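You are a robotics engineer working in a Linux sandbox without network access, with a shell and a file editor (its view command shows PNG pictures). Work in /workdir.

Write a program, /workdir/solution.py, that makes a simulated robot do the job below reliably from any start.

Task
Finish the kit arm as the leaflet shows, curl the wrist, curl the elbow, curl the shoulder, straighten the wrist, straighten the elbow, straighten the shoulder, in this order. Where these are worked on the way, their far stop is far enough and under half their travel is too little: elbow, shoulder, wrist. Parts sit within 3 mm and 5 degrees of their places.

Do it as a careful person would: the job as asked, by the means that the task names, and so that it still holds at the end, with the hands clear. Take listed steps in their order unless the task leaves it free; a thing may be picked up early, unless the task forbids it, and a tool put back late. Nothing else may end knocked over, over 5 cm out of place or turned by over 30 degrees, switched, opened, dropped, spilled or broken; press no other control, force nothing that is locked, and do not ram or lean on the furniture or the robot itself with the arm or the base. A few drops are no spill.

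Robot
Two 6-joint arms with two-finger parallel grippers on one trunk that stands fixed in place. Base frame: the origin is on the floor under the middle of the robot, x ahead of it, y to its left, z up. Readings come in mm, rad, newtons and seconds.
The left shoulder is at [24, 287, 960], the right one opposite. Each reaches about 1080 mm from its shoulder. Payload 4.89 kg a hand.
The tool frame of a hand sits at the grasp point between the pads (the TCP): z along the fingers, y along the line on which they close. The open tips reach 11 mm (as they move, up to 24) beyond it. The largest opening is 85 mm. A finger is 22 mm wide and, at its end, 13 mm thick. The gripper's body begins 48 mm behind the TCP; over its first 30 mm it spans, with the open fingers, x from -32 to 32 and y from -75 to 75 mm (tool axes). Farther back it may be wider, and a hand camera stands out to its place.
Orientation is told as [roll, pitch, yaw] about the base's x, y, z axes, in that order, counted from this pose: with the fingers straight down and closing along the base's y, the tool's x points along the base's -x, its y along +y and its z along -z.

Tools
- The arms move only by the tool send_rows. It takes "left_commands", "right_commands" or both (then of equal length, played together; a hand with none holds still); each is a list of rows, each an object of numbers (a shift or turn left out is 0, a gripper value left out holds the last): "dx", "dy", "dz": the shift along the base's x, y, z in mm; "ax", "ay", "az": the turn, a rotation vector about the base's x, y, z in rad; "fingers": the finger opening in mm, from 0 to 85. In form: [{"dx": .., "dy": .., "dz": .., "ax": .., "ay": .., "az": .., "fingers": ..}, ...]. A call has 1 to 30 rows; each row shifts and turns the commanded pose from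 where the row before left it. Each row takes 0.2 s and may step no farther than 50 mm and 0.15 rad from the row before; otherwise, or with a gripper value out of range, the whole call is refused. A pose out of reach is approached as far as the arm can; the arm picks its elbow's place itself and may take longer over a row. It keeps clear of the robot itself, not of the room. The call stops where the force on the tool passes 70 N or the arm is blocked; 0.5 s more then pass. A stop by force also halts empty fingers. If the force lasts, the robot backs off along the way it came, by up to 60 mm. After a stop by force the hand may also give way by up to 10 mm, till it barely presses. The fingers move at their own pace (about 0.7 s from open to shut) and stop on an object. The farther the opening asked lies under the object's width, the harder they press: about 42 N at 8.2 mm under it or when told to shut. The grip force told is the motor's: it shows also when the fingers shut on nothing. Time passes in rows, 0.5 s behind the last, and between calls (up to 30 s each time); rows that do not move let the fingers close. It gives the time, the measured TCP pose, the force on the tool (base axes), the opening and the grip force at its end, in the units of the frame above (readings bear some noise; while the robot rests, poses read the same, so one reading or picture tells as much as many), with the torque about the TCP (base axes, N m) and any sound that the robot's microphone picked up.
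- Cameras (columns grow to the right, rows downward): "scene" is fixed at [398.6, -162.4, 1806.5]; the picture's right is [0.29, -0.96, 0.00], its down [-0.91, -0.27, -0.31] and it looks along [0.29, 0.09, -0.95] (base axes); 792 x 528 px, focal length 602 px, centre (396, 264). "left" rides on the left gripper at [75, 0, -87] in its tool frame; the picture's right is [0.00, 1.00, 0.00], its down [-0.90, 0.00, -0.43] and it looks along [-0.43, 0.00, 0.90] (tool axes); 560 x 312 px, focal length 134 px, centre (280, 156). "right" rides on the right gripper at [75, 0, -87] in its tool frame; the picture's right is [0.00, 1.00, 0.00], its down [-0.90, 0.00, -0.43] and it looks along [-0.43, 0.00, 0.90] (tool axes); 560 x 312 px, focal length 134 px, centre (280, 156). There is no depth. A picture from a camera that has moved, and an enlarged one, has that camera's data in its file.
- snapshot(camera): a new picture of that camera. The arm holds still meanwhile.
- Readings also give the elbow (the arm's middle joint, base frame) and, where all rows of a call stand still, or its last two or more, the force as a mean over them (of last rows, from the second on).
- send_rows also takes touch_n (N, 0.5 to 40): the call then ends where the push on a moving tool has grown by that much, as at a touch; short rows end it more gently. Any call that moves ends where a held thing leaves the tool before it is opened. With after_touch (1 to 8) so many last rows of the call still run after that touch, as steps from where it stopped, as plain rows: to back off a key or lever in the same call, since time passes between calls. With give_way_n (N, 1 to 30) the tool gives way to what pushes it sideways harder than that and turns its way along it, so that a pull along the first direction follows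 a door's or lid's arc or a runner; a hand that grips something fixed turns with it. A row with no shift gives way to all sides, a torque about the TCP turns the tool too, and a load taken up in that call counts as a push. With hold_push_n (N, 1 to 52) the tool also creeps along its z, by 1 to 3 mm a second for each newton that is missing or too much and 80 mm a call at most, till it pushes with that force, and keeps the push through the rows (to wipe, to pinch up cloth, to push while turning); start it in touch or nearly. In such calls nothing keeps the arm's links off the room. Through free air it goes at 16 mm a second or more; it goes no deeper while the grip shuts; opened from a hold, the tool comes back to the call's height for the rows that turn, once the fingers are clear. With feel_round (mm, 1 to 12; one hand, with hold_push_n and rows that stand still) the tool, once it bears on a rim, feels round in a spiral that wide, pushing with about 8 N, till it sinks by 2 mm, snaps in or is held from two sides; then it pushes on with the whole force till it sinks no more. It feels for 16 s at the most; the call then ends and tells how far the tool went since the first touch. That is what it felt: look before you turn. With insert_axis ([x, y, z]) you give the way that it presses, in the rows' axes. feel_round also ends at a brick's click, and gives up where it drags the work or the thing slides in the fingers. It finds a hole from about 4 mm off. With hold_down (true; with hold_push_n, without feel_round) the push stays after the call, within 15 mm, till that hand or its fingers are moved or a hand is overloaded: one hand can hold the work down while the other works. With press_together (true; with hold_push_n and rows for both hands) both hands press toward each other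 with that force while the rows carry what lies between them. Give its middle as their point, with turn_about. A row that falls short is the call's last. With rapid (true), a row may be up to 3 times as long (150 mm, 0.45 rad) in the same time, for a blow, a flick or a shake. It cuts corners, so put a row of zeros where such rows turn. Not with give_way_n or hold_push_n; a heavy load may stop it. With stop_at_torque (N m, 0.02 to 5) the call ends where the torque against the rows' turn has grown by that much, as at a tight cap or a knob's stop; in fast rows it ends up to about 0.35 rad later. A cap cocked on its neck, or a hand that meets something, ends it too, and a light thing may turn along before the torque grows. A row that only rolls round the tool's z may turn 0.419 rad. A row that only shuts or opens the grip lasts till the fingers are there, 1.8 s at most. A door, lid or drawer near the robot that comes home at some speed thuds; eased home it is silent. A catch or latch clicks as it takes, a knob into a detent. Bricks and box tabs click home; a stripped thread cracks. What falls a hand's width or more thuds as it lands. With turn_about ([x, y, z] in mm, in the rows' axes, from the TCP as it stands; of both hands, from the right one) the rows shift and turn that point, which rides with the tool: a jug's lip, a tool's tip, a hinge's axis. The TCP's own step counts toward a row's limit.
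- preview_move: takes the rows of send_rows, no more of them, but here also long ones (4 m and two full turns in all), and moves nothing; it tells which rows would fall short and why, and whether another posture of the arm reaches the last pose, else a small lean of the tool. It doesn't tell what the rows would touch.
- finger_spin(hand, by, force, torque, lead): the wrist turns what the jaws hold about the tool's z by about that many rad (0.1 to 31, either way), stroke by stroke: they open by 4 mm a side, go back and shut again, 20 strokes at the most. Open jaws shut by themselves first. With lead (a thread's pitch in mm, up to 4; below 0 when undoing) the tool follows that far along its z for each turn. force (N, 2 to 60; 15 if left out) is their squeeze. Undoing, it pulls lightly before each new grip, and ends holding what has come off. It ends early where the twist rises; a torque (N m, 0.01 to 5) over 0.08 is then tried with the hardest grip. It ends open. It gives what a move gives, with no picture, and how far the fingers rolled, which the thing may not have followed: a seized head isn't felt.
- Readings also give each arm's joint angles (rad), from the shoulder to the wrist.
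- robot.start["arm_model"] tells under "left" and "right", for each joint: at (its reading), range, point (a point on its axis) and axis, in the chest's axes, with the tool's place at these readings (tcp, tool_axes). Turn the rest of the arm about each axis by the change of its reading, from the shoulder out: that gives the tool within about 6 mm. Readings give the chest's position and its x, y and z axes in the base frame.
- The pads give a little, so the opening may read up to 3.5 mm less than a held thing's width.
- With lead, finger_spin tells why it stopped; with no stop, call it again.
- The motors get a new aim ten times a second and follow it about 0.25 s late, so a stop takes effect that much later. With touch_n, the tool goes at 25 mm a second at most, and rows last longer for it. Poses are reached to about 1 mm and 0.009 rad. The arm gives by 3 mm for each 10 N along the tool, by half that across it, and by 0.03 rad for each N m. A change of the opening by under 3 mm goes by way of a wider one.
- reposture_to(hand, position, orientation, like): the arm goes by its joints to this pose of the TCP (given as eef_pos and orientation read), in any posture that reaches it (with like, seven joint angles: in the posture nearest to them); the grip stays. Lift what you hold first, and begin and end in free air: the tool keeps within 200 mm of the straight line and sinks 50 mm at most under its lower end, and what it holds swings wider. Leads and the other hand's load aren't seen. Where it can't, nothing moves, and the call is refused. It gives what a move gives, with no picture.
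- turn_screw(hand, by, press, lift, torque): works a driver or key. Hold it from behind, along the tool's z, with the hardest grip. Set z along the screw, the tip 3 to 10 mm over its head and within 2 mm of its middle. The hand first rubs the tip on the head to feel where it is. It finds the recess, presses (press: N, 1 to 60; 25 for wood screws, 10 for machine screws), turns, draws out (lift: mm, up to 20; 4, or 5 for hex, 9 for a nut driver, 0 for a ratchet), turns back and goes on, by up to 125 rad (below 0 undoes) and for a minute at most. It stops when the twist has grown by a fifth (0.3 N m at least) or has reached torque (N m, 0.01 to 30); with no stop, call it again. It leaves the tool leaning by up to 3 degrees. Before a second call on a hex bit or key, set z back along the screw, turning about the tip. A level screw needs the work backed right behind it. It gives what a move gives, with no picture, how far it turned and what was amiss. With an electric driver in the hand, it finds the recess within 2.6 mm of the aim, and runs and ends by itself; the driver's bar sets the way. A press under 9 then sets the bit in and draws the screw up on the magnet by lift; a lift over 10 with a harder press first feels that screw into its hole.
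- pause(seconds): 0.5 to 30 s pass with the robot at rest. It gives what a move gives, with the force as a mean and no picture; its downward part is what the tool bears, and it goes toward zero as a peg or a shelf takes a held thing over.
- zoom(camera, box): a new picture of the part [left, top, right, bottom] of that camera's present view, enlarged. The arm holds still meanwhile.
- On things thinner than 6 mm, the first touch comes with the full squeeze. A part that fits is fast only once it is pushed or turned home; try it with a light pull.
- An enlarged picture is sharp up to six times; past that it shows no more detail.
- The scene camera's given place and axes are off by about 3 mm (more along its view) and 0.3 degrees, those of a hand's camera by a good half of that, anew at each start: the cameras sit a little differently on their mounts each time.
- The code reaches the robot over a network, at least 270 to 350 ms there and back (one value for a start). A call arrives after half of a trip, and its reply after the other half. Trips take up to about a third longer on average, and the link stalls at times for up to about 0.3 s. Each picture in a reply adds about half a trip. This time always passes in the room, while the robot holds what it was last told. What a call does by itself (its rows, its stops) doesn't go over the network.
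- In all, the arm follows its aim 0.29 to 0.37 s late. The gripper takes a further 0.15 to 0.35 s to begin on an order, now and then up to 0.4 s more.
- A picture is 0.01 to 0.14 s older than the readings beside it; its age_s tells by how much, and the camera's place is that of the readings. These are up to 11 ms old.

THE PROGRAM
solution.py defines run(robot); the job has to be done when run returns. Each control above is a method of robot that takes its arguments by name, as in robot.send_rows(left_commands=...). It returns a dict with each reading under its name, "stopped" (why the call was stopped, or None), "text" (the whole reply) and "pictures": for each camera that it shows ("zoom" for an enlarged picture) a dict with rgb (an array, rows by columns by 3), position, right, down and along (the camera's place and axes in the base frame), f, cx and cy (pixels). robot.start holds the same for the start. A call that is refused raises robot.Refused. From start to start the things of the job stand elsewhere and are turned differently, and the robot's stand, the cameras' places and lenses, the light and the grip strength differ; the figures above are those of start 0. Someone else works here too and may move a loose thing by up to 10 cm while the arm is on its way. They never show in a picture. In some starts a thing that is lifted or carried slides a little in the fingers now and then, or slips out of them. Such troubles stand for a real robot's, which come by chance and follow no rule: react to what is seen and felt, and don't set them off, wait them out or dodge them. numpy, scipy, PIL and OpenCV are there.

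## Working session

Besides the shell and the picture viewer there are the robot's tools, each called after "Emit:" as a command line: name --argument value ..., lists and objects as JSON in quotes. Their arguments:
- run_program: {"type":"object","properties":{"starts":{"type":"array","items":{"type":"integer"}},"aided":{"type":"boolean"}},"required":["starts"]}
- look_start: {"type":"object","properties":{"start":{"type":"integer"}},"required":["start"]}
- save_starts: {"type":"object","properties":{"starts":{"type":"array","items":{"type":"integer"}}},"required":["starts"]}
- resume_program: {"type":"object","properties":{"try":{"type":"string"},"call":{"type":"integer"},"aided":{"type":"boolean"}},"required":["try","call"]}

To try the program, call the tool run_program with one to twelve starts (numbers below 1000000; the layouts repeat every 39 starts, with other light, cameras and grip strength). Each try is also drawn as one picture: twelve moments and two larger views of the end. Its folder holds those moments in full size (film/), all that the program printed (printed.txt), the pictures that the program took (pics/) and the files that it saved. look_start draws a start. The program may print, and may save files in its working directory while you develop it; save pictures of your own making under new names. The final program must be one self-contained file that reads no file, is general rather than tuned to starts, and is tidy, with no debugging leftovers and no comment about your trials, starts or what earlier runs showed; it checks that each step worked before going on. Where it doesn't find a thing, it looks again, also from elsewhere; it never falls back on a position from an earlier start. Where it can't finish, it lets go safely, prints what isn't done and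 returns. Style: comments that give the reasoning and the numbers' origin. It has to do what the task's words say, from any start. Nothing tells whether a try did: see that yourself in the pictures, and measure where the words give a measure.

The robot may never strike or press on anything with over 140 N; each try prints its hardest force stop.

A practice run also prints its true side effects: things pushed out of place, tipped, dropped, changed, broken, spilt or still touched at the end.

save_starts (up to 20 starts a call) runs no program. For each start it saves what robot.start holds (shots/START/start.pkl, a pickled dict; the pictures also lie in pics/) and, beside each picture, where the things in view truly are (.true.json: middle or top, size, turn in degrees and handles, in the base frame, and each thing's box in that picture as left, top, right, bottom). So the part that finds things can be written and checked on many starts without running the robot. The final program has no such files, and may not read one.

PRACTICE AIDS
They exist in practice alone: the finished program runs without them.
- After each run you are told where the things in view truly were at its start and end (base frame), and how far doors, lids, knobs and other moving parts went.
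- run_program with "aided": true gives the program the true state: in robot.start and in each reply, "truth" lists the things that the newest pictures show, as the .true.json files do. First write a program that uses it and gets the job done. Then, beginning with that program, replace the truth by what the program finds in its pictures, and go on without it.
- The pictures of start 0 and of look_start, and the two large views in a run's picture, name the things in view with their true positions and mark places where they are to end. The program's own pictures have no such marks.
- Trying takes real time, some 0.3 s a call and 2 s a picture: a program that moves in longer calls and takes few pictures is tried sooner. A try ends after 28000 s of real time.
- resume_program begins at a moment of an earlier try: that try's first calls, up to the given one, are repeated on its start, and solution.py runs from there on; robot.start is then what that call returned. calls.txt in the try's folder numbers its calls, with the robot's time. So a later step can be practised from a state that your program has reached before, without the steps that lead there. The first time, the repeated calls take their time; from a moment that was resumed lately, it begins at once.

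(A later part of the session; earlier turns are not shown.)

View /tmp/v.png

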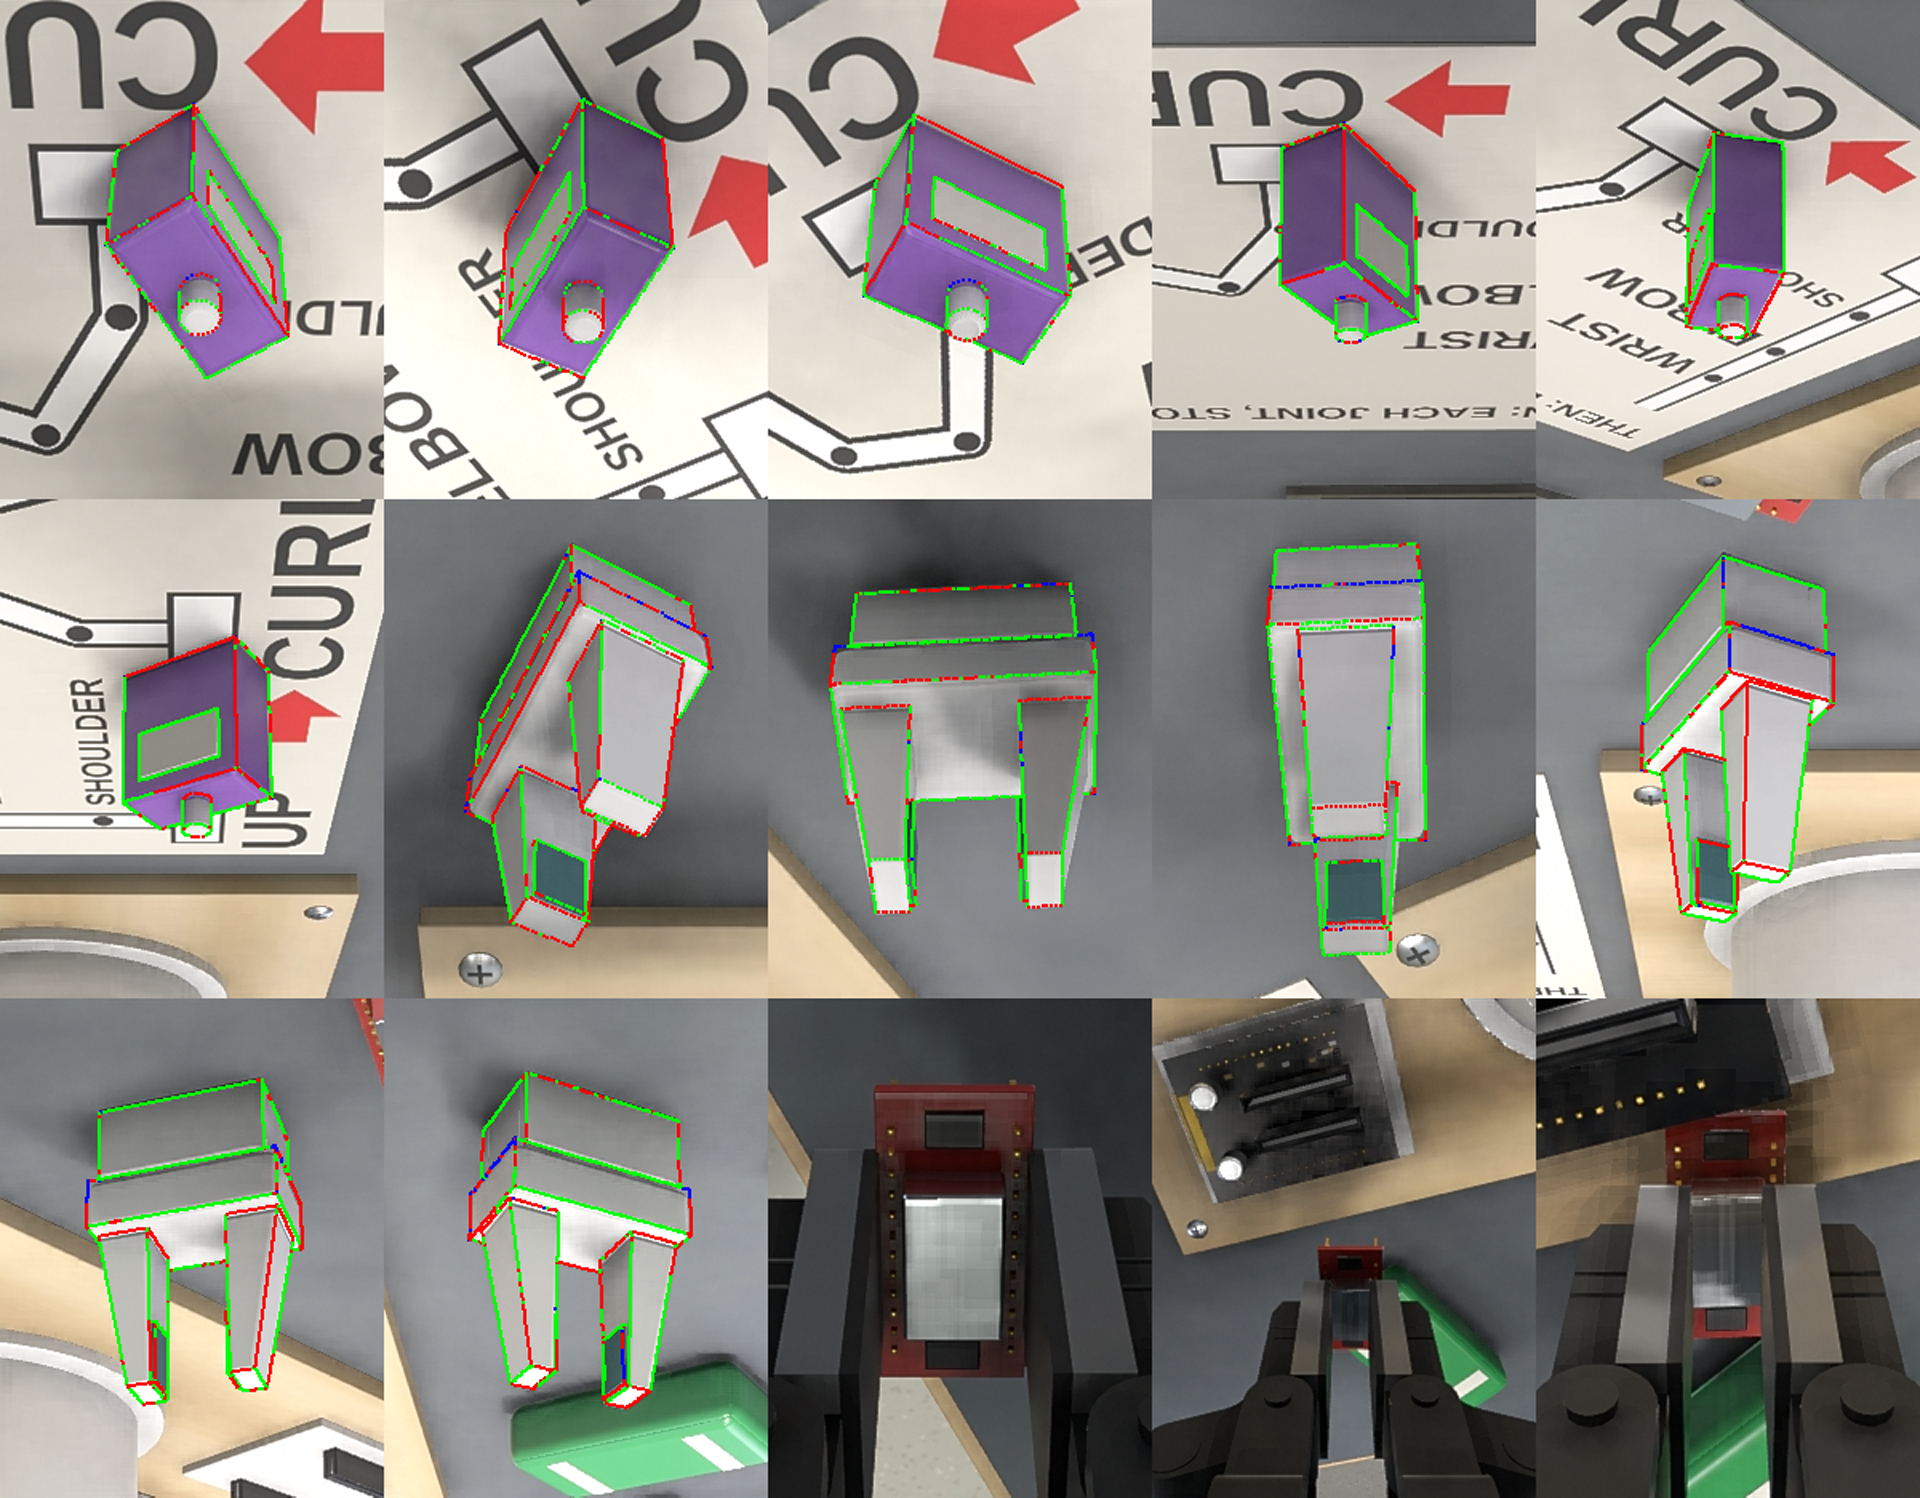

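```bash
cd /workdir; ls; ls src dev runs; cat src/a_frames.py src/b_shapes.py
```

```text
dev
pics
runs
shots
solution.py
src
start0
dev:
base.py
e1.py
e2.py
e3.py
e4.py
e5.py
g1.py
g2.py
g3.py
g4.py
g5.py
g6.py
g7.py
g8.py
g9.py
geo.py
kin.py
ortho.py
ov.py
pp.py
view.py

runs:
002_start0
004_start12
005_start12
006_start12
007_start12
008_start12
009_start12
010_start12
011_start12
011_start51

src:
a_frames.py
b_shapes.py
c_vision.py
e_hand.py
t1.py
t2.py
t3.py
t_base.py
import itertools
import math

import cv2
import numpy as np
from scipy.spatial import ConvexHull
from scipy.spatial.transform import Rotation

DEG = math.pi / 180
inv = np.linalg.inv
norm = np.linalg.norm


class Trouble(Exception):
    """A step did not work; the text tells what was seen or felt."""


# ---------------------------------------------------------------- frames
# A pose is a 4 x 4 matrix. Lengths are in mm, angles in rad.

def shift(x=0., y=0., z=0.):
    pose = np.eye(4)
    pose[:3, 3] = x, y, z
    return pose


def turn(x=0., y=0., z=0.):
    pose = np.eye(4)
    pose[:3, :3] = Rotation.from_rotvec([x, y, z]).as_matrix()
    return pose


def carry(pose, points):
    return np.asarray(points, float) @ pose[:3, :3].T + pose[:3, 3]


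def moved(pose, by):
    """The pose shifted along the base's axes."""
    return shift(*by) @ pose


def step_between(a, b):
    """Shift and rotation vector, in the base's axes, that take pose a to pose b."""
    return b[:3, 3] - a[:3, 3], Rotation.from_matrix(b[:3, :3] @ a[:3, :3].T).as_rotvec()


def line(a, b, stride, swing):
    """Poses from a (left out) to b, at most stride mm and swing rad apart."""
    way, spin = step_between(a, b)
    count = max(1, math.ceil(norm(way) / stride), math.ceil(norm(spin) / swing))
    share = np.arange(1, count + 1)[:, None] / count
    poses = np.tile(np.eye(4), (count, 1, 1))
    poses[:, :3, :3] = Rotation.from_rotvec(share * spin).as_matrix() @ a[:3, :3]
    poses[:, :3, 3] = a[:3, 3] + share * way
    return list(poses)


FINGERS_DOWN = turn(y=math.pi)     # the tool's axes at orientation [0, 0, 0]


# ---------------------------------------------------------------- shapes

def rect(x, y, length, width, z):
    return [(x + a * length / 2, y + b * width / 2, z) for a, b in ((-1, -1), (1, -1), (1, 1), (-1, 1))]


def block(x, y, length, width, low, high):
    return rect(x, y, length, width, low) + rect(x, y, length, width, high)


def circle(radius, corners):
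    return [(radius * math.cos(a), radius * math.sin(a)) for a in np.arange(corners) * 2 * math.pi / corners]


def drum(x, y, radius, low, high, corners=20):
    return [(x + a, y + b, z) for a, b in circle(radius, corners) for z in (low, high)]


def walls(x, y, length, width, thick, low, high):
    return [solid for s in (-1, 1) for solid in (
        block(x + s * (length - thick) / 2, y, thick, width, low, high),
        block(x, y + s * (width - thick) / 2, length, thick, low, high))]


def cheeks(inner, outer, *ends):
    """The two side plates of a link; each end is a disc (height, radius) about the x axis."""
    return [[(s * x, a, z + b) for z, radius in ends for a, b in circle(radius, 20) for x in (inner, outer)]
            for s in (-1, 1)]


def pillow(length, width, height, radius):
    """A block with all its edges rounded."""
    ball = np.array([v for v in itertools.product((0, .42, 1), repeat=3) if max(v) == 1])
    core = np.array([length, width, height]) / 2 - radius
    corner = core + radius * ball / norm(ball, axis=1)[:, None]
    return np.vstack([corner * signs for signs in itertools.product((-1, 1), repeat=3)]) + [0, 0, height / 2]


class Shape:
    """Convex solids and flat marks on them, with points sampled along all their edges."""

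    def __init__(self, solids, marks=(), spacing=1.):
        self.solids = [np.array(solid, float) for solid in solids]
        self.marks = [np.array(mark, float) for mark in marks]
        self.planes = []
        edges = []
        for corners in self.solids:
            hull = ConvexHull(corners)
            self.planes.append(np.unique(hull.equations.round(5), axis=0))
            for face, k in itertools.product(range(len(hull.simplices)), range(3)):
                other = hull.neighbors[face, k]
                sides = hull.equations[[face, other], :3]
                if face < other and sides[0] @ sides[1] < .9999:
                    edges.append((*corners[np.delete(hull.simplices[face], k)], sides))
        for corners in self.marks:                   # listed anticlockwise, seen from outside
            out = np.cross(corners[1] - corners[0], corners[2] - corners[1])
            edges += [(a, b, np.array([out, out]) / norm(out)) for a, b in zip(corners, np.roll(corners, -1, 0))]
        samples = []
        for a, b, sides in edges:
            length = norm(b - a)
            count = max(1, round(length / spacing))
            samples += [(a + (b - a) * (k + .5) / count, (b - a) / length, sides, length / count / spacing)
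                        for k in range(count)]
        self.points, self.tangents, self.sides, self.weights = map(np.array, zip(*samples))
        # An edge that bends by under 35 degrees belongs to a round face and shows only as an outline.
        bend = (self.sides[:, 0] * self.sides[:, 1]).sum(1)
        self.sharp = (bend < math.cos(35 * DEG)) | (bend > .99995)
        corners = np.vstack(self.solids)
        self.low, self.high = corners.min(0), corners.max(0)
        self.middle, self.size = (self.low + self.high) / 2, self.high - self.low

    def hides(self, eye, points):
        """Which of the points lie behind a solid, seen from the eye (all in the shape's frame)."""
        hidden = np.zeros(len(points), bool)
        for planes in self.planes:
            out = points @ planes[:, :3].T + planes[:, 3] + .15       # a point on a face is outside
            rate = (eye - points) @ planes[:, :3].T + 1e-9
            cross = -out / rate
            hidden |= np.where(rate < 0, cross, 0).max(1) < np.where(rate > 0, cross, 1).min(1).clip(None, 1)
        return hidden

    def edges_seen(self, eye):
        """Which samples show as an edge from the eye (in the shape's frame)."""
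        sight = eye - self.points
        facing = (self.sides * sight[:, None]).sum(2) / norm(sight, axis=1)[:, None]
        seen = np.where(self.sharp, facing.max(1) > .1, facing.prod(1) < 0)
        seen[seen] = ~self.hides(eye, self.points[seen])
        return seen


class Thing:
    """A shape at a pose, told in the frame of its parent: another thing, a hand, or the base (None)."""

    def __init__(self, shape, pose, parent=None):
        self.shape, self.pose, self.parent = shape, pose, parent

    def world(self, view=None):
        return self.pose if self.parent is None else self.parent.world(view) @ self.pose

    def rides_on(self, other):
        return self is other or isinstance(self.parent, Thing) and self.parent.rides_on(other)


# The kit's sizes were measured in close pictures taken from many sides.
# Kit frame: origin on the table under the arm, x along the joints' axes and away from the
# table's front edge, y toward the end of the plate that carries the tray.
PLATE = Shape(
    [block(0, 45, 159.7, 229.8, 0, 6.5), block(-35, 105, 53.6, 71.7, 6.5, 9.6)]      # plate, white board
    + [block(-35 + s * 18, 105, 4.5, 43.5, 9.6, 18.1) for s in (-1, 1)]               # its two sockets
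    + walls(40, 105, 44.1, 75.1, 3, 6.5, 15.1)                                        # battery tray
    + [drum(0, 0, 50, 6.5, 10.2, 48), drum(0, 0, 42.9, 10.2, 55.4, 48), block(0, 0, 33, 19, 55.4, 95)],
    [rect(-35, 139, 24, 4, 9.7)], spacing=1.5)                                        # yellow mark
# Each link has its origin on its own pivot and stands upright along z.
UPPER_ARM = Shape(cheeks(18.5, 22, (0, 17), (59, 12))
                  + [block(0, 0, 37, 25, 27, 56), block(0, 0, 23.4, 17.3, 56, 94)], spacing=1.5)
FOREARM = Shape(cheeks(13, 16, (0, 11), (44, 9))
                + [block(0, 0, 26, 16, 20, 53), block(0, 0, 14, 11.5, 53, 76.5)], spacing=1.5)
CUP = Shape(cheeks(8.4, 11, (0, 6.9), (8, 6.9)) + [block(0, 0, 22.3, 29.7, 12.6, 17.5)]
            + walls(0, 0, 19.1, 29.8, 3, 17.5, 26.9), spacing=.7)
# Each loose part has its origin under its middle, x along its length and z up as it is mounted.
BATTERY = Shape([pillow(68, 37, 19, 5.3)], [rect(s * 20, 0, 6.1, 27.15, 19.2) for s in (-1, 1)])
BOARD = Shape([block(0, 0, 59.7, 45.8, 8.5, 10.1)]
              + [solid for s in (-1, 1) for solid in (
                  block(6, s * 6.35, 31.8, 4.6, 10.1, 18.7),                          # sockets
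                  drum(-20.1, s * 11, 3.9, 10.1, 18),                                 # capacitors
                  block(0, s * 18, 40.6, 2.5, 6, 8.5))],                              # pin strips
              [rect(-27.9, 0, 3.4, 24.1, 10.6)])                                      # yellow strip
RECEIVER = Shape([block(0, 0, 36, 16, 8.5, 10.1), block(0, 0, 17.7, 9.9, 10.1, 15.1)]
                 + [block(s * 14.1, 0, 4, 6, 10.1, 11.1) for s in (-1, 1)], spacing=.7)
SERVO = Shape([block(0, 0, 23, 12.2, 0, 26), drum(0, 0, 2.5, 26, 32)],
              [[(s * x, -s * 6.2, z) for x, z, _ in rect(0, 18.2, 16.2, 9.2, 0)] for s in (-1, 1)], spacing=.7)
CLAW = Shape([block(0, 0, 29.8, 19, 0, 14.1), block(0, 0, 34, 19, 14.1, 23.4)]
             + [solid for s in (-1, 1) for solid in (
                 rect(s * 11.6, 0, 8.9, 11.8, 23.4) + rect(s * 9.1, 0, 4.2, 8.2, 52),
                 block(s * 6.9, 0, 1, 7, 40, 51.2))], spacing=.7)
```

```bash
cd /workdir; cat src/c_vision.py src/e_hand.py
```

```text
# ---------------------------------------------------------------- measuring in pictures

class View:
    """A picture, with its camera and with where the hands were when it was taken."""

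    def __init__(self, picture, camera, hands):
        self.rgb, self.camera = picture["rgb"], camera
        self.focal, self.centre = picture["f"], np.array([picture["cx"], picture["cy"]])
        self.tools = {hand: hand.pose for hand in hands}
        self.screens = [Thing(hand_shape(hand.gap), hand.pose) for hand in hands if camera.parent is hand]
        # The power lifts the edges of dark parts; the blur takes the grain off.
        self.smooth = cv2.GaussianBlur(255 * (self.rgb.astype(np.float32) / 255) ** .8, (0, 0), .7)

    def eye(self):
        return self.camera.world(self)

    def project(self, points):
        """Pixels and depths of points of the base frame."""
        local = carry(inv(self.eye()), points)
        depth = np.maximum(local[..., 2], 1.)
        return self.centre + self.focal * local[..., :2] / depth[..., None], depth

    def holds(self, pixels, border=4):
        return ((pixels > border) & (pixels < np.array(self.rgb.shape[1::-1]) - border)).all(-1)

    def edge_near(self, pixels, normals, reach):
        """Offset along each normal to the best edge within reach (pixels), and that edge's contrast."""
        steps = np.arange(-math.ceil(reach) - 2, math.ceil(reach) + 2.1, .5)
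        profile = 0
        for aside in (-1.5, 0, 1.5):
            at = pixels[:, None] + steps[:, None] * normals[:, None] + aside * normals[:, None, ::-1] * [-1, 1]
            profile = profile + cv2.remap(self.smooth, (at - .5).astype(np.float32), None, cv2.INTER_CUBIC,
                                          borderMode=cv2.BORDER_REPLICATE) / 3
        slope = norm(profile[:, 2:] - profile[:, :-2], axis=2)
        before, here, after, steps = slope[:, :-2], slope[:, 1:-1], slope[:, 2:], steps[2:-2]
        merit = here * ((here > before) & (here >= after)) * np.exp(-.85 * (steps / reach) ** 2)
        best = np.arange(len(pixels)), merit.argmax(1)
        bulge = np.minimum(before[best] - 2 * here[best] + after[best], -1e-6)
        offset = steps[best[1]] + np.clip(.25 * (before[best] - after[best]) / bulge, -.25, .25)
        return offset, np.where(merit[best] > 0, here[best], 0)


class Edges:
    """The edges of one thing that a view should show, each paired with the nearest edge in the picture."""

    def __init__(self, thing, view, others, reach):
        self.thing, self.view = thing, view
        shape, pose, eye = thing.shape, thing.world(view), view.eye()
        points = carry(pose, shape.points)
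        pixels, depth = view.project(points)
        seen = view.holds(pixels) & (depth > 20) & shape.edges_seen(carry(inv(pose), eye[:3, 3]))
        for other in others + view.screens:
            if other is not thing and seen.any():
                back = inv(other.world(view))
                seen[seen] = ~other.shape.hides(carry(back, eye[:3, 3]), carry(back, points[seen]))
        self.count = int(seen.sum())
        if not self.count:
            return
        self.own, self.points, pixels, depth = shape.points[seen], points[seen], pixels[seen], depth[seen]
        along = view.project(self.points + .01 * shape.tangents[seen] @ pose[:3, :3].T)[0] - pixels
        self.normals = along[:, ::-1] * [1, -1] / (norm(along, axis=1)[:, None] + 1e-12)
        self.scale = view.focal / np.median(depth)                    # pixels per mm
        self.reach = max(1.5, reach * self.scale)
        self.offsets, contrast = view.edge_near(pixels, self.normals, self.reach)
        self.lengths = shape.weights[seen]
        self.trust = contrast ** 2 / (contrast ** 2 + 12 ** 2)        # grain reaches about 5 grey levels
        slant = ((pixels - view.centre) * self.normals).sum(1, keepdims=True)
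        self.slopes = np.hstack([self.normals * view.focal, -slant]) @ eye[:3, :3].T / depth[:, None]

    def rates(self, free):
        """Pixels that each edge moves along its normal, per shift and turn of a thing about its own axes."""
        sign = int(self.thing.rides_on(free)) - int(self.view.camera is free)
        pose = free.world(self.view)
        spin = np.cross(self.points - pose[:3, 3], self.slopes)
        return sign * np.hstack([self.slopes @ pose[:3, :3], spin @ pose[:3, :3]])


def fit(things, views, free, reach=2., screens=()):
    """Moves the free things until the edges of all things lie on those in the pictures.

    free tells for a thing or camera how far it may be off, along (mm) and about (degrees) its own
    axes; 0 holds it. reach (mm) is how far edges are looked for at first. Returns, for each thing,
    the share of its edges that the pictures bear out.
    """
    stiffness = 1 / (np.concatenate([np.multiply(s, [1, 1, 1, DEG, DEG, DEG]) for s in free.values()]) + 1e-6) ** 2
    gone = np.zeros(len(stiffness))
    reaches = [reach * .7 ** k for k in range(12) if reach * .7 ** k > .4] + [.4, .4]
    for reach in reaches:
        found = [Edges(thing, view, [*things, *screens], reach) for view in views for thing in things]
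        found = [edges for edges in found if edges.count]
        if not found:
            break
        rates = np.vstack([np.hstack([edges.rates(thing) for thing in free]) for edges in found])
        offsets = np.concatenate([edges.offsets for edges in found])
        weights = np.concatenate([edges.trust * edges.lengths for edges in found])
        slack = np.concatenate([np.full(edges.count, max(.5, edges.reach / 4)) for edges in found])
        step = np.zeros_like(gone)
        for _ in range(6):
            # Cauchy weights let edges that belong to something else fall out. Neighbouring
            # samples err together, so ten of them count as one.
            weighted = rates.T * (weights / (slack ** 2 + (offsets - rates @ step) ** 2) / 10)
            step = np.linalg.solve(weighted @ rates + np.diag(stiffness), weighted @ offsets - stiffness * gone)
        gone += step
        for thing, (x, y, z, *spin) in zip(free, step.reshape(-1, 6)):
            thing.pose = thing.pose @ shift(x, y, z) @ turn(*spin)
    shares = {}
    for thing in things:
        mine = [edges for edges in found if edges.thing is thing]
        borne = sum((e.lengths * e.trust * (abs(e.offsets) < max(1, .3 * e.scale))).sum() for e in mine)
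        shares[thing] = borne / (sum(e.lengths.sum() for e in mine) + 10)
    return shares


# ---------------------------------------------------------------- hands

def tip_reach(gap):
    """How far the finger tips stand beyond the TCP: they swing on 57.5 mm links, 11 mm when open."""
    return math.sqrt(57.5 ** 2 - (gap / 2 - 5.7) ** 2) - 33


def hand_shape(gap):
    """What the fingers and their links hide from the hand's own camera."""
    tip = tip_reach(gap)
    return Shape([solid for s in (-1, 1) for solid in (
        block(0, s * (gap / 2 + 6.7), 23.5, 15, tip - 45, tip + .7),
        block(0, s * (gap / 2 + 16), 40, 36, tip - 52, tip - 36) + block(0, s * 35, 42, 70, -90, -89))], spacing=50)


class Hand:
    def __init__(self, job, name):
        self.job, self.robot, self.name = job, job.robot, name
        self.side = 1 if name == "left" else -1
        self.read(self.robot.start)
        self.aim = self.pose            # rows add up on the commanded pose, not on the measured one
        picture = self.robot.start["pictures"][name]
        self.lens = picture
        self.camera = Thing(None, inv(self.pose) @ camera_pose(picture), self)

    def world(self, view=None):
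        return view.tools[self] if view else self.pose

    def read(self, reply):
        name = self.name
        self.pose = np.eye(4)
        self.pose[:3, :3] = Rotation.from_euler("xyz", reply[name + "_orientation"]).as_matrix()
        self.pose = moved(self.pose @ FINGERS_DOWN, reply[name + "_eef_pos"])
        self.gap = reply[name + "_finger_gap"]
        self.force = np.array(reply[name + "_wrist_force"])
        self.torque = np.array(reply[name + "_ft_torque"])
        self.reply = reply

    def send(self, poses, fingers=None, **options):
        """One row to each of the poses. Returns why the robot stopped early, or None."""
        for first in range(0, len(poses), 30):
            rows = []
            for pose in poses[first:first + 30]:
                way, spin = step_between(self.aim, pose)
                rows.append(dict(zip(("dx", "dy", "dz", "ax", "ay", "az"), map(float, [*way, *spin]))))
                self.aim = pose
            if fingers is not None:
                rows[0]["fingers"] = float(fingers)
            self.read(self.robot.send_rows(**{self.name + "_commands": rows}, **options))
            if self.reply["stopped"]:
                self.aim = self.pose
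                return self.reply["stopped"]
        return None

    def go(self, *goals, stride=45., swing=.13, **options):
        poses = [self.aim]
        for goal in goals:
            poses += line(poses[-1], goal, stride, swing)
        return self.send(poses[1:], **options)

    def set_fingers(self, gap):
        self.send([self.aim] * 3, fingers=gap)

    def look(self, points, margin=0.):
        """An enlarged picture that holds the points, with margin mm around them."""
        return self.job.zoom(self.name, self.camera, self.lens, points, margin)


def camera_pose(picture):
    pose = shift(*picture["position"])
    axes = np.array([picture["right"], picture["down"], picture["along"]]).T
    pose[:3, :3] = Rotation.from_matrix(axes).as_matrix()
    return pose
```

```bash
cd /workdir; cat src/t_base.py src/t3.py dev/kin.py dev/ov.py dev/pp.py dev/view.py
```

```text
import pickle, time
def yaw(T): return math.degrees(math.atan2(T[1,0],T[0,0]))
def fmt(T):
    return ' '.join(f'{v:.2f}' for v in T[:3,3])+' | '+' '.join(f'{v:.2f}' for v in Rotation.from_matrix(T[:3,:3]).as_euler('xyz',degrees=True))
NOV=[0]
def overlay(view,things,tag):
    im=cv2.resize((255*(view.rgb/255.)**.7).astype(np.uint8),None,fx=1.5,fy=1.5,interpolation=cv2.INTER_CUBIC)
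    for t in things:
        e=Edges(t,view,list(things),.4)
        if not e.count: continue
        for q,o,w in zip(view.project(e.points)[0],e.offsets,e.trust):
            x,y=(q*1.5).astype(int); im[y:y+2,x:x+2]=(0,255,0) if abs(o)<1 and w>.2 else (255,0,0) if w>.2 else (0,0,255)
    cv2.putText(im,f'{NOV[0]} {tag}',(5,20),0,.6,(255,255,0),2)
    cv2.imwrite(f'ov_{NOV[0]:03d}.jpg',im[...,::-1]); NOV[0]+=1
VIEWS=[]
def keep(v,tag=''):
    VIEWS.append(dict(rgb=v.rgb,f=v.focal,cx=v.centre[0],cy=v.centre[1],cam=getattr(v.camera.parent,'name','scene'),campose=v.camera.pose,tools={h.name:p for h,p in v.tools.items()},gaps={h.name:h.gap for h in v.tools},tag=tag))
    pickle.dump(VIEWS,open('views.pkl','wb')); return v
class TJob:
    def __init__(s,robot):
        if robot.start.get('t',1)>0:
            r=dict(robot.pause(seconds=.5)); r['pictures']={n:robot.snapshot(camera=n)['pictures'][n] for n in ('left','right')}
            r['truth']=robot.snapshot(camera='scene').get('truth',[]); robot.start=r
        s.robot=robot; s.hands=[Hand(s,n) for n in ('left','right')]; s.left,s.right=s.hands
        s.truth={t['name']:t for t in robot.start.get('truth',[])}
    def zoom(s,name,camera,lens,points,margin):
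        local=carry(inv(camera.world()),np.reshape(points,(-1,3))); size=np.array(lens['rgb'].shape[1::-1],float)
        px=[lens['cx'],lens['cy']]+lens['f']*local[:,:2]/local[:,2:]; pad=lens['f']*margin/local[:,2].min()
        lo,hi=px.min(0)-pad,px.max(0)+pad
        half=size/2*np.clip(((hi-lo)/size).max(),1/6,1); mid=np.clip((lo+hi)/2,half,size-half)
        r=s.robot.zoom(camera=name,box=[float(v) for v in (*(mid-half),*(mid+half))])
        for t in r.get('truth',[]): s.truth[t['name']]=t
        return keep(View(r['pictures']['zoom'],camera,s.hands))
    def make_kit(s,T):
        s.kit=Thing(PLATE,T); s.sh=Thing(UPPER_ARM,shift(z=85),s.kit); s.el=Thing(FOREARM,shift(z=85),s.sh); s.wr=Thing(CUP,shift(z=70),s.el)
        s.all=[s.kit,s.sh,s.el,s.wr]
def corners(t): return carry(t.world(),block(*t.shape.middle[:2],*t.shape.size[:2],t.shape.low[2],t.shape.high[2]))
def say(h,tag=''):
    r=h.reply; w,sp=step_between(h.aim,h.pose)
    print(f"{tag} t={r['t']:.0f} p={np.round(h.pose[:3,3],1)} lag={np.round(w,1)} {np.round(sp*1e3)} F={h.force} T={h.torque} gap={h.gap} g={r[h.name+'_grip_force']} {r['stopped'] or ''}", *[l for l in r['text'].split('\n') if not l.startswith(('t:','left_','right_','chest','left joints','right joints'))])
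def down(x,y,z,a,tilt=0): return shift(x,y,z)@turn(z=a*DEG)@FINGERS_DOWN@turn(y=tilt*DEG)
def survey(j,h,poses):
    vs=[]
    for T in poses:
        h.go(T); vs.append(h.look(carry(j.kit.world(),block(0,100,140,110,6,20))))
    t=time.time()
    sh=fit(j.all,vs,{j.kit:(3,3,2,0,0,1),h.camera:(3,3,4,.3,.3,.3)},4)
    print('survey',fmt(j.kit.pose),'cam',fmt(h.camera.pose),np.round(list(sh.values()),2),time.time()-t)
    for v in vs: overlay(v,j.all,'survey')
def pick(j,h,shape,name,grip,opening,via=()):
    t=j.truth[name]; part=Thing(shape,shift(*t['centre'][:2],742.3)@turn(z=t['yaw']*DEG))
    G=part.pose@grip
    h.go(*via,G@shift(-40,0,-90),G@shift(-40,0,-70),fingers=opening)
    v=h.look(corners(part),8); sh=fit([part],[v],{part:(3,3,.3,0,0,3)},2.5); overlay(v,[part],name); print(name,fmt(part.pose),sh[part])
    G=part.pose@grip
    h.go(G@shift(z=-45),stride=20); h.go(G@shift(z=-5),touch_n=8,stride=10); settle(h,G,.7,3,3); say(h,'down')
    h.set_fingers(0); say(h,'shut')
    part.pose=inv(h.pose)@part.pose; part.parent=h; print('expected in hand',fmt(part.pose))
    h.go(moved(h.aim,[0,0,45]),stride=20)
    v=h.look(corners(part),5); sh=fit([part],[v],{part:(2,2,2,2,2,2)},2); overlay(v,[part],name+' held'); print('seen in hand',fmt(part.pose),sh[part])
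    return part
def settle(h,goal,tol=.3,tries=8,dims=2):
    for k in range(tries):
        w,sp=step_between(h.pose,goal)
        if norm(w[:dims])<tol and norm(sp)<.006: break
        h.go(moved(turn(*sp*(norm(sp)>.004))@shift(*-h.aim[:3,3])@h.aim,h.aim[:3,3]+w*.7))
    w,sp=step_between(goal,h.pose); print('settled',k,np.round(w,2),np.round(sp*1e3))
def place(j,h,part,host,local,hover,via,free,fmax=32):
    seat=lambda: host.world()@local
    G=seat()@inv(part.pose)
    r=h.go(*via,moved(G,[0,0,hover+20]),stride=30); say(h,'over')
    if h.gap<3: print('LOST'); return False
    v=h.look(np.vstack([corners(part),carry(seat(),[[0,0,0]])]),25); sh=fit([part]+j.all,[v],{part:(2,2,2,2,2,2),**free},1.5); overlay(v,[part]+j.all,'hover'); print('seen in hand',fmt(part.pose),sh[part],'seat',fmt(seat()))
    G=seat()@inv(part.pose)
    h.go(moved(G,[0,0,hover]),stride=5); settle(h,moved(G,[0,0,hover]))
    for k in range(24):
        h.go(moved(h.aim,[0,0,-1.5 if h.force[2]<8 else -3])); say(h,'rel '+fmt(inv(seat())@part.world()))
        if h.force[2]>fmax: break
    v=h.look(corners(part),15); sh=fit([part]+j.all,[v],{part:(2,2,2,2,2,2),**free},1.5); overlay(v,[part]+j.all,'pressed'); print('pressed rel seat',fmt(inv(seat())@part.world()),sh[part])
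    z0=h.pose[2,3]
    h.go(moved(h.aim,[0,0,z0-h.aim[2,3]]),stride=4)
    for k in range(3):
        h.go(moved(h.aim,[0,0,1.5])); say(h,'pull '+fmt(inv(seat())@part.world()))
        if h.force[2]<-4: break
    h.go(moved(h.aim,[0,0,z0-h.aim[2,3]-2]),stride=3); say(h,'back')
    part.pose=inv(host.world())@part.world(); part.parent=host
    h.set_fingers(h.gap+14)
    h.go(moved(h.aim,[0,0,50]),stride=20)
    v=h.look(corners(part),15); sh=fit([part]+j.all,[v],{part:(2,2,2,2,2,2),**free},2); overlay(v,[part]+j.all,'left'); print('left rel seat',fmt(inv(seat())@part.world()),sh[part])
    j.all.append(part); return True
def survey(j,h,poses):
    vs=[]
    for T in poses:
        h.go(T); vs.append(h.look(carry(j.kit.world(),block(0,70,160,180,6,20))))
    sh=fit(j.all,vs,{j.kit:(3,3,2,0,0,1),h.camera:(3,3,4,.3,.3,.3)},4)
    print('survey',fmt(j.kit.pose),'cam',fmt(h.camera.pose),np.round(list(sh.values()),2))
    for v in vs: overlay(v,j.all,'survey')
def run(robot):
    j=TJob(robot); h=j.left
    j.make_kit(shift(658,0,742)); K=j.kit
    j.right.go(down(400,-400,1200,0))
    P=[down(560,90,1060,0),down(545,90,870,80),down(560,100,850,0,-35),down(545,90,870,-80)]
    survey(j,h,P)
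    up=lambda z,a=0: shift(z=z)@turn(z=a*DEG)@FINGERS_DOWN
    kf={K:(1,1,1,.1,.1,.3)}
    b=pick(j,h,BOARD,'black servo board',up(5+tip_reach(46),0),64,[down(520,150,870,0)])
    ok=place(j,h,b,K,shift(-35,105,12.1)@turn(z=-90*DEG),9,[down(520,180,815,0),down(540,150,815,-90)],kf)
    if ok:
        r=pick(j,h,RECEIVER,'red receiver stick',up(6.5+tip_reach(16),180),28,[down(540,100,880,-90)])
        place(j,h,r,b,shift(6,0,12.6),9,[moved(h.aim,[0,0,25]),down(520,99,840,-90)],kf)
    h.go(down(520,100,1100,-45),down(400,400,1200,0)); h=j.right
    survey(j,h,P)
    wf={K:(1,1,1,.1,.1,.3),j.wr:(0,0,0,1,0,0)}
    s=pick(j,h,SERVO,'purple claw servo',up(13+tip_reach(12),0),30,[down(500,0,900,0),down(560,-150,900,0)])
    if not place(j,h,s,j.wr,shift(z=17.5)@turn(z=90*DEG),12,[down(619,-120,1070,90)],wf,25): return
    c=pick(j,h,CLAW,'white claw',up(13+tip_reach(19),0),36,[down(540,-60,1100,0)])
    place(j,h,c,s,shift(z=14)@turn(z=math.pi),20,[down(550,-43,1100,-90)],wf,25)
import numpy as np, math
def ik(side,p,R):
    """side +1 left, -1 right; p (...,3), R (...,3,3) -> q(...,6), points, stretch"""
    p=np.asarray(p,float); B=np.array([60,420.*side,960])
    tz=R[...,:,2]; tx=R[...,:,0]
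    W=p-242*tz-B
    rho=np.hypot(W[...,0],W[...,1])
    phi=np.arctan2(W[...,1],W[...,0])+side*np.arcsin(np.clip(134/rho,-1,1))
    z=np.zeros_like(phi)
    r=np.stack([np.cos(phi),np.sin(phi),z],-1); n=np.stack([-np.sin(phi),np.cos(phi),z],-1)
    q5=np.arccos(np.clip(-side*(tz*n).sum(-1),-1,1))
    d5=np.cross(tz,n); d5/=np.linalg.norm(d5,axis=-1,keepdims=True)+1e-9
    W4=W-100*d5
    a,b=(W4*r).sum(-1),W4[...,2]; L=np.hypot(a,b)
    q3=np.arccos(np.clip((L**2-425**2-392**2)/(2*425*392),-1,1))
    q1=np.arctan2(a,b)-np.arctan2(392*np.sin(q3),425+392*np.cos(q3))
    a5=np.arctan2(-d5[...,2],(d5*r).sum(-1))
    q4=q1+q3-a5
    q6=-side*np.arctan2((np.cross(-d5,tx)*tz).sum(-1),(-d5*tx).sum(-1))
    return np.stack([-side*phi,q1,q3,q4,q5,q6],-1),L
import sys,glob,cv2,numpy as np
sys.path.insert(0,'/workdir/dev')
from view import mont
d=glob.glob(f'/workdir/runs/{sys.argv[1]}*')[0]
fs=sorted(glob.glob(d+'/ov_*.jpg'))
if len(sys.argv)>2 and sys.argv[2]!='all': fs=[fs[i] for i in eval(sys.argv[2]) if i<len(fs)]
cols=int(sys.argv[3]) if len(sys.argv)>3 else 3
ims=[cv2.imread(f)[...,::-1] for f in fs]
ims=[cv2.resize(i,(840,int(840*i.shape[0]/i.shape[1])))[:560] if i.shape[1]!=840 else i for i in ims]
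mont(ims,cols,'/tmp/v.png',float(sys.argv[4]) if len(sys.argv)>4 else min(1,2000/840/cols))
import re,sys
for l in sys.stdin:
    l=re.sub(r'-?\d\.\d+e[+-]\d+',lambda m:f'{float(m.group()):.1f}',l); l=re.sub(r' p=\[[^\]]*\]','',l); l=re.sub(r' +',' ',l); l=re.sub(r' T=\[[^\]]*\]','',l); l=re.sub(r' g=\S+','',l);l=re.sub(r' t=\S+','',l)
    print(l.rstrip())
import pickle,sys,numpy as np,cv2
from PIL import Image
def load(run):
    import glob
    d=glob.glob(f'/workdir/runs/{run}*')[0]
    return pickle.load(open(d+'/shots.pkl','rb'))
def mont(ims,cols,out,scale=1):
    H=max(i.shape[0] for i in ims);W=max(i.shape[1] for i in ims)
    rows=(len(ims)+cols-1)//cols
    a=np.zeros((rows*H,cols*W,3),np.uint8)
    for k,i in enumerate(ims):
        a[k//cols*H:k//cols*H+i.shape[0],k%cols*W:k%cols*W+i.shape[1]]=i
    if scale!=1: a=cv2.resize(a,None,fx=scale,fy=scale,interpolation=cv2.INTER_AREA if scale<1 else cv2.INTER_CUBIC)
    Image.fromarray(a).save(out)
if __name__=='__main__':
    S=load(sys.argv[1]); idx=eval(sys.argv[2]); cols=int(sys.argv[3]); sc=float(sys.argv[4]) if len(sys.argv)>4 else 1
    ims=[]
    for i in idx:
        im=np.ascontiguousarray(S[i]['rgb']).copy(); cv2.putText(im,f"{i} {S[i]['tag']}",(5,15),0,.5,(255,255,0),1); ims.append(im)
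    mont(ims,cols,'/tmp/v.png',sc)
```

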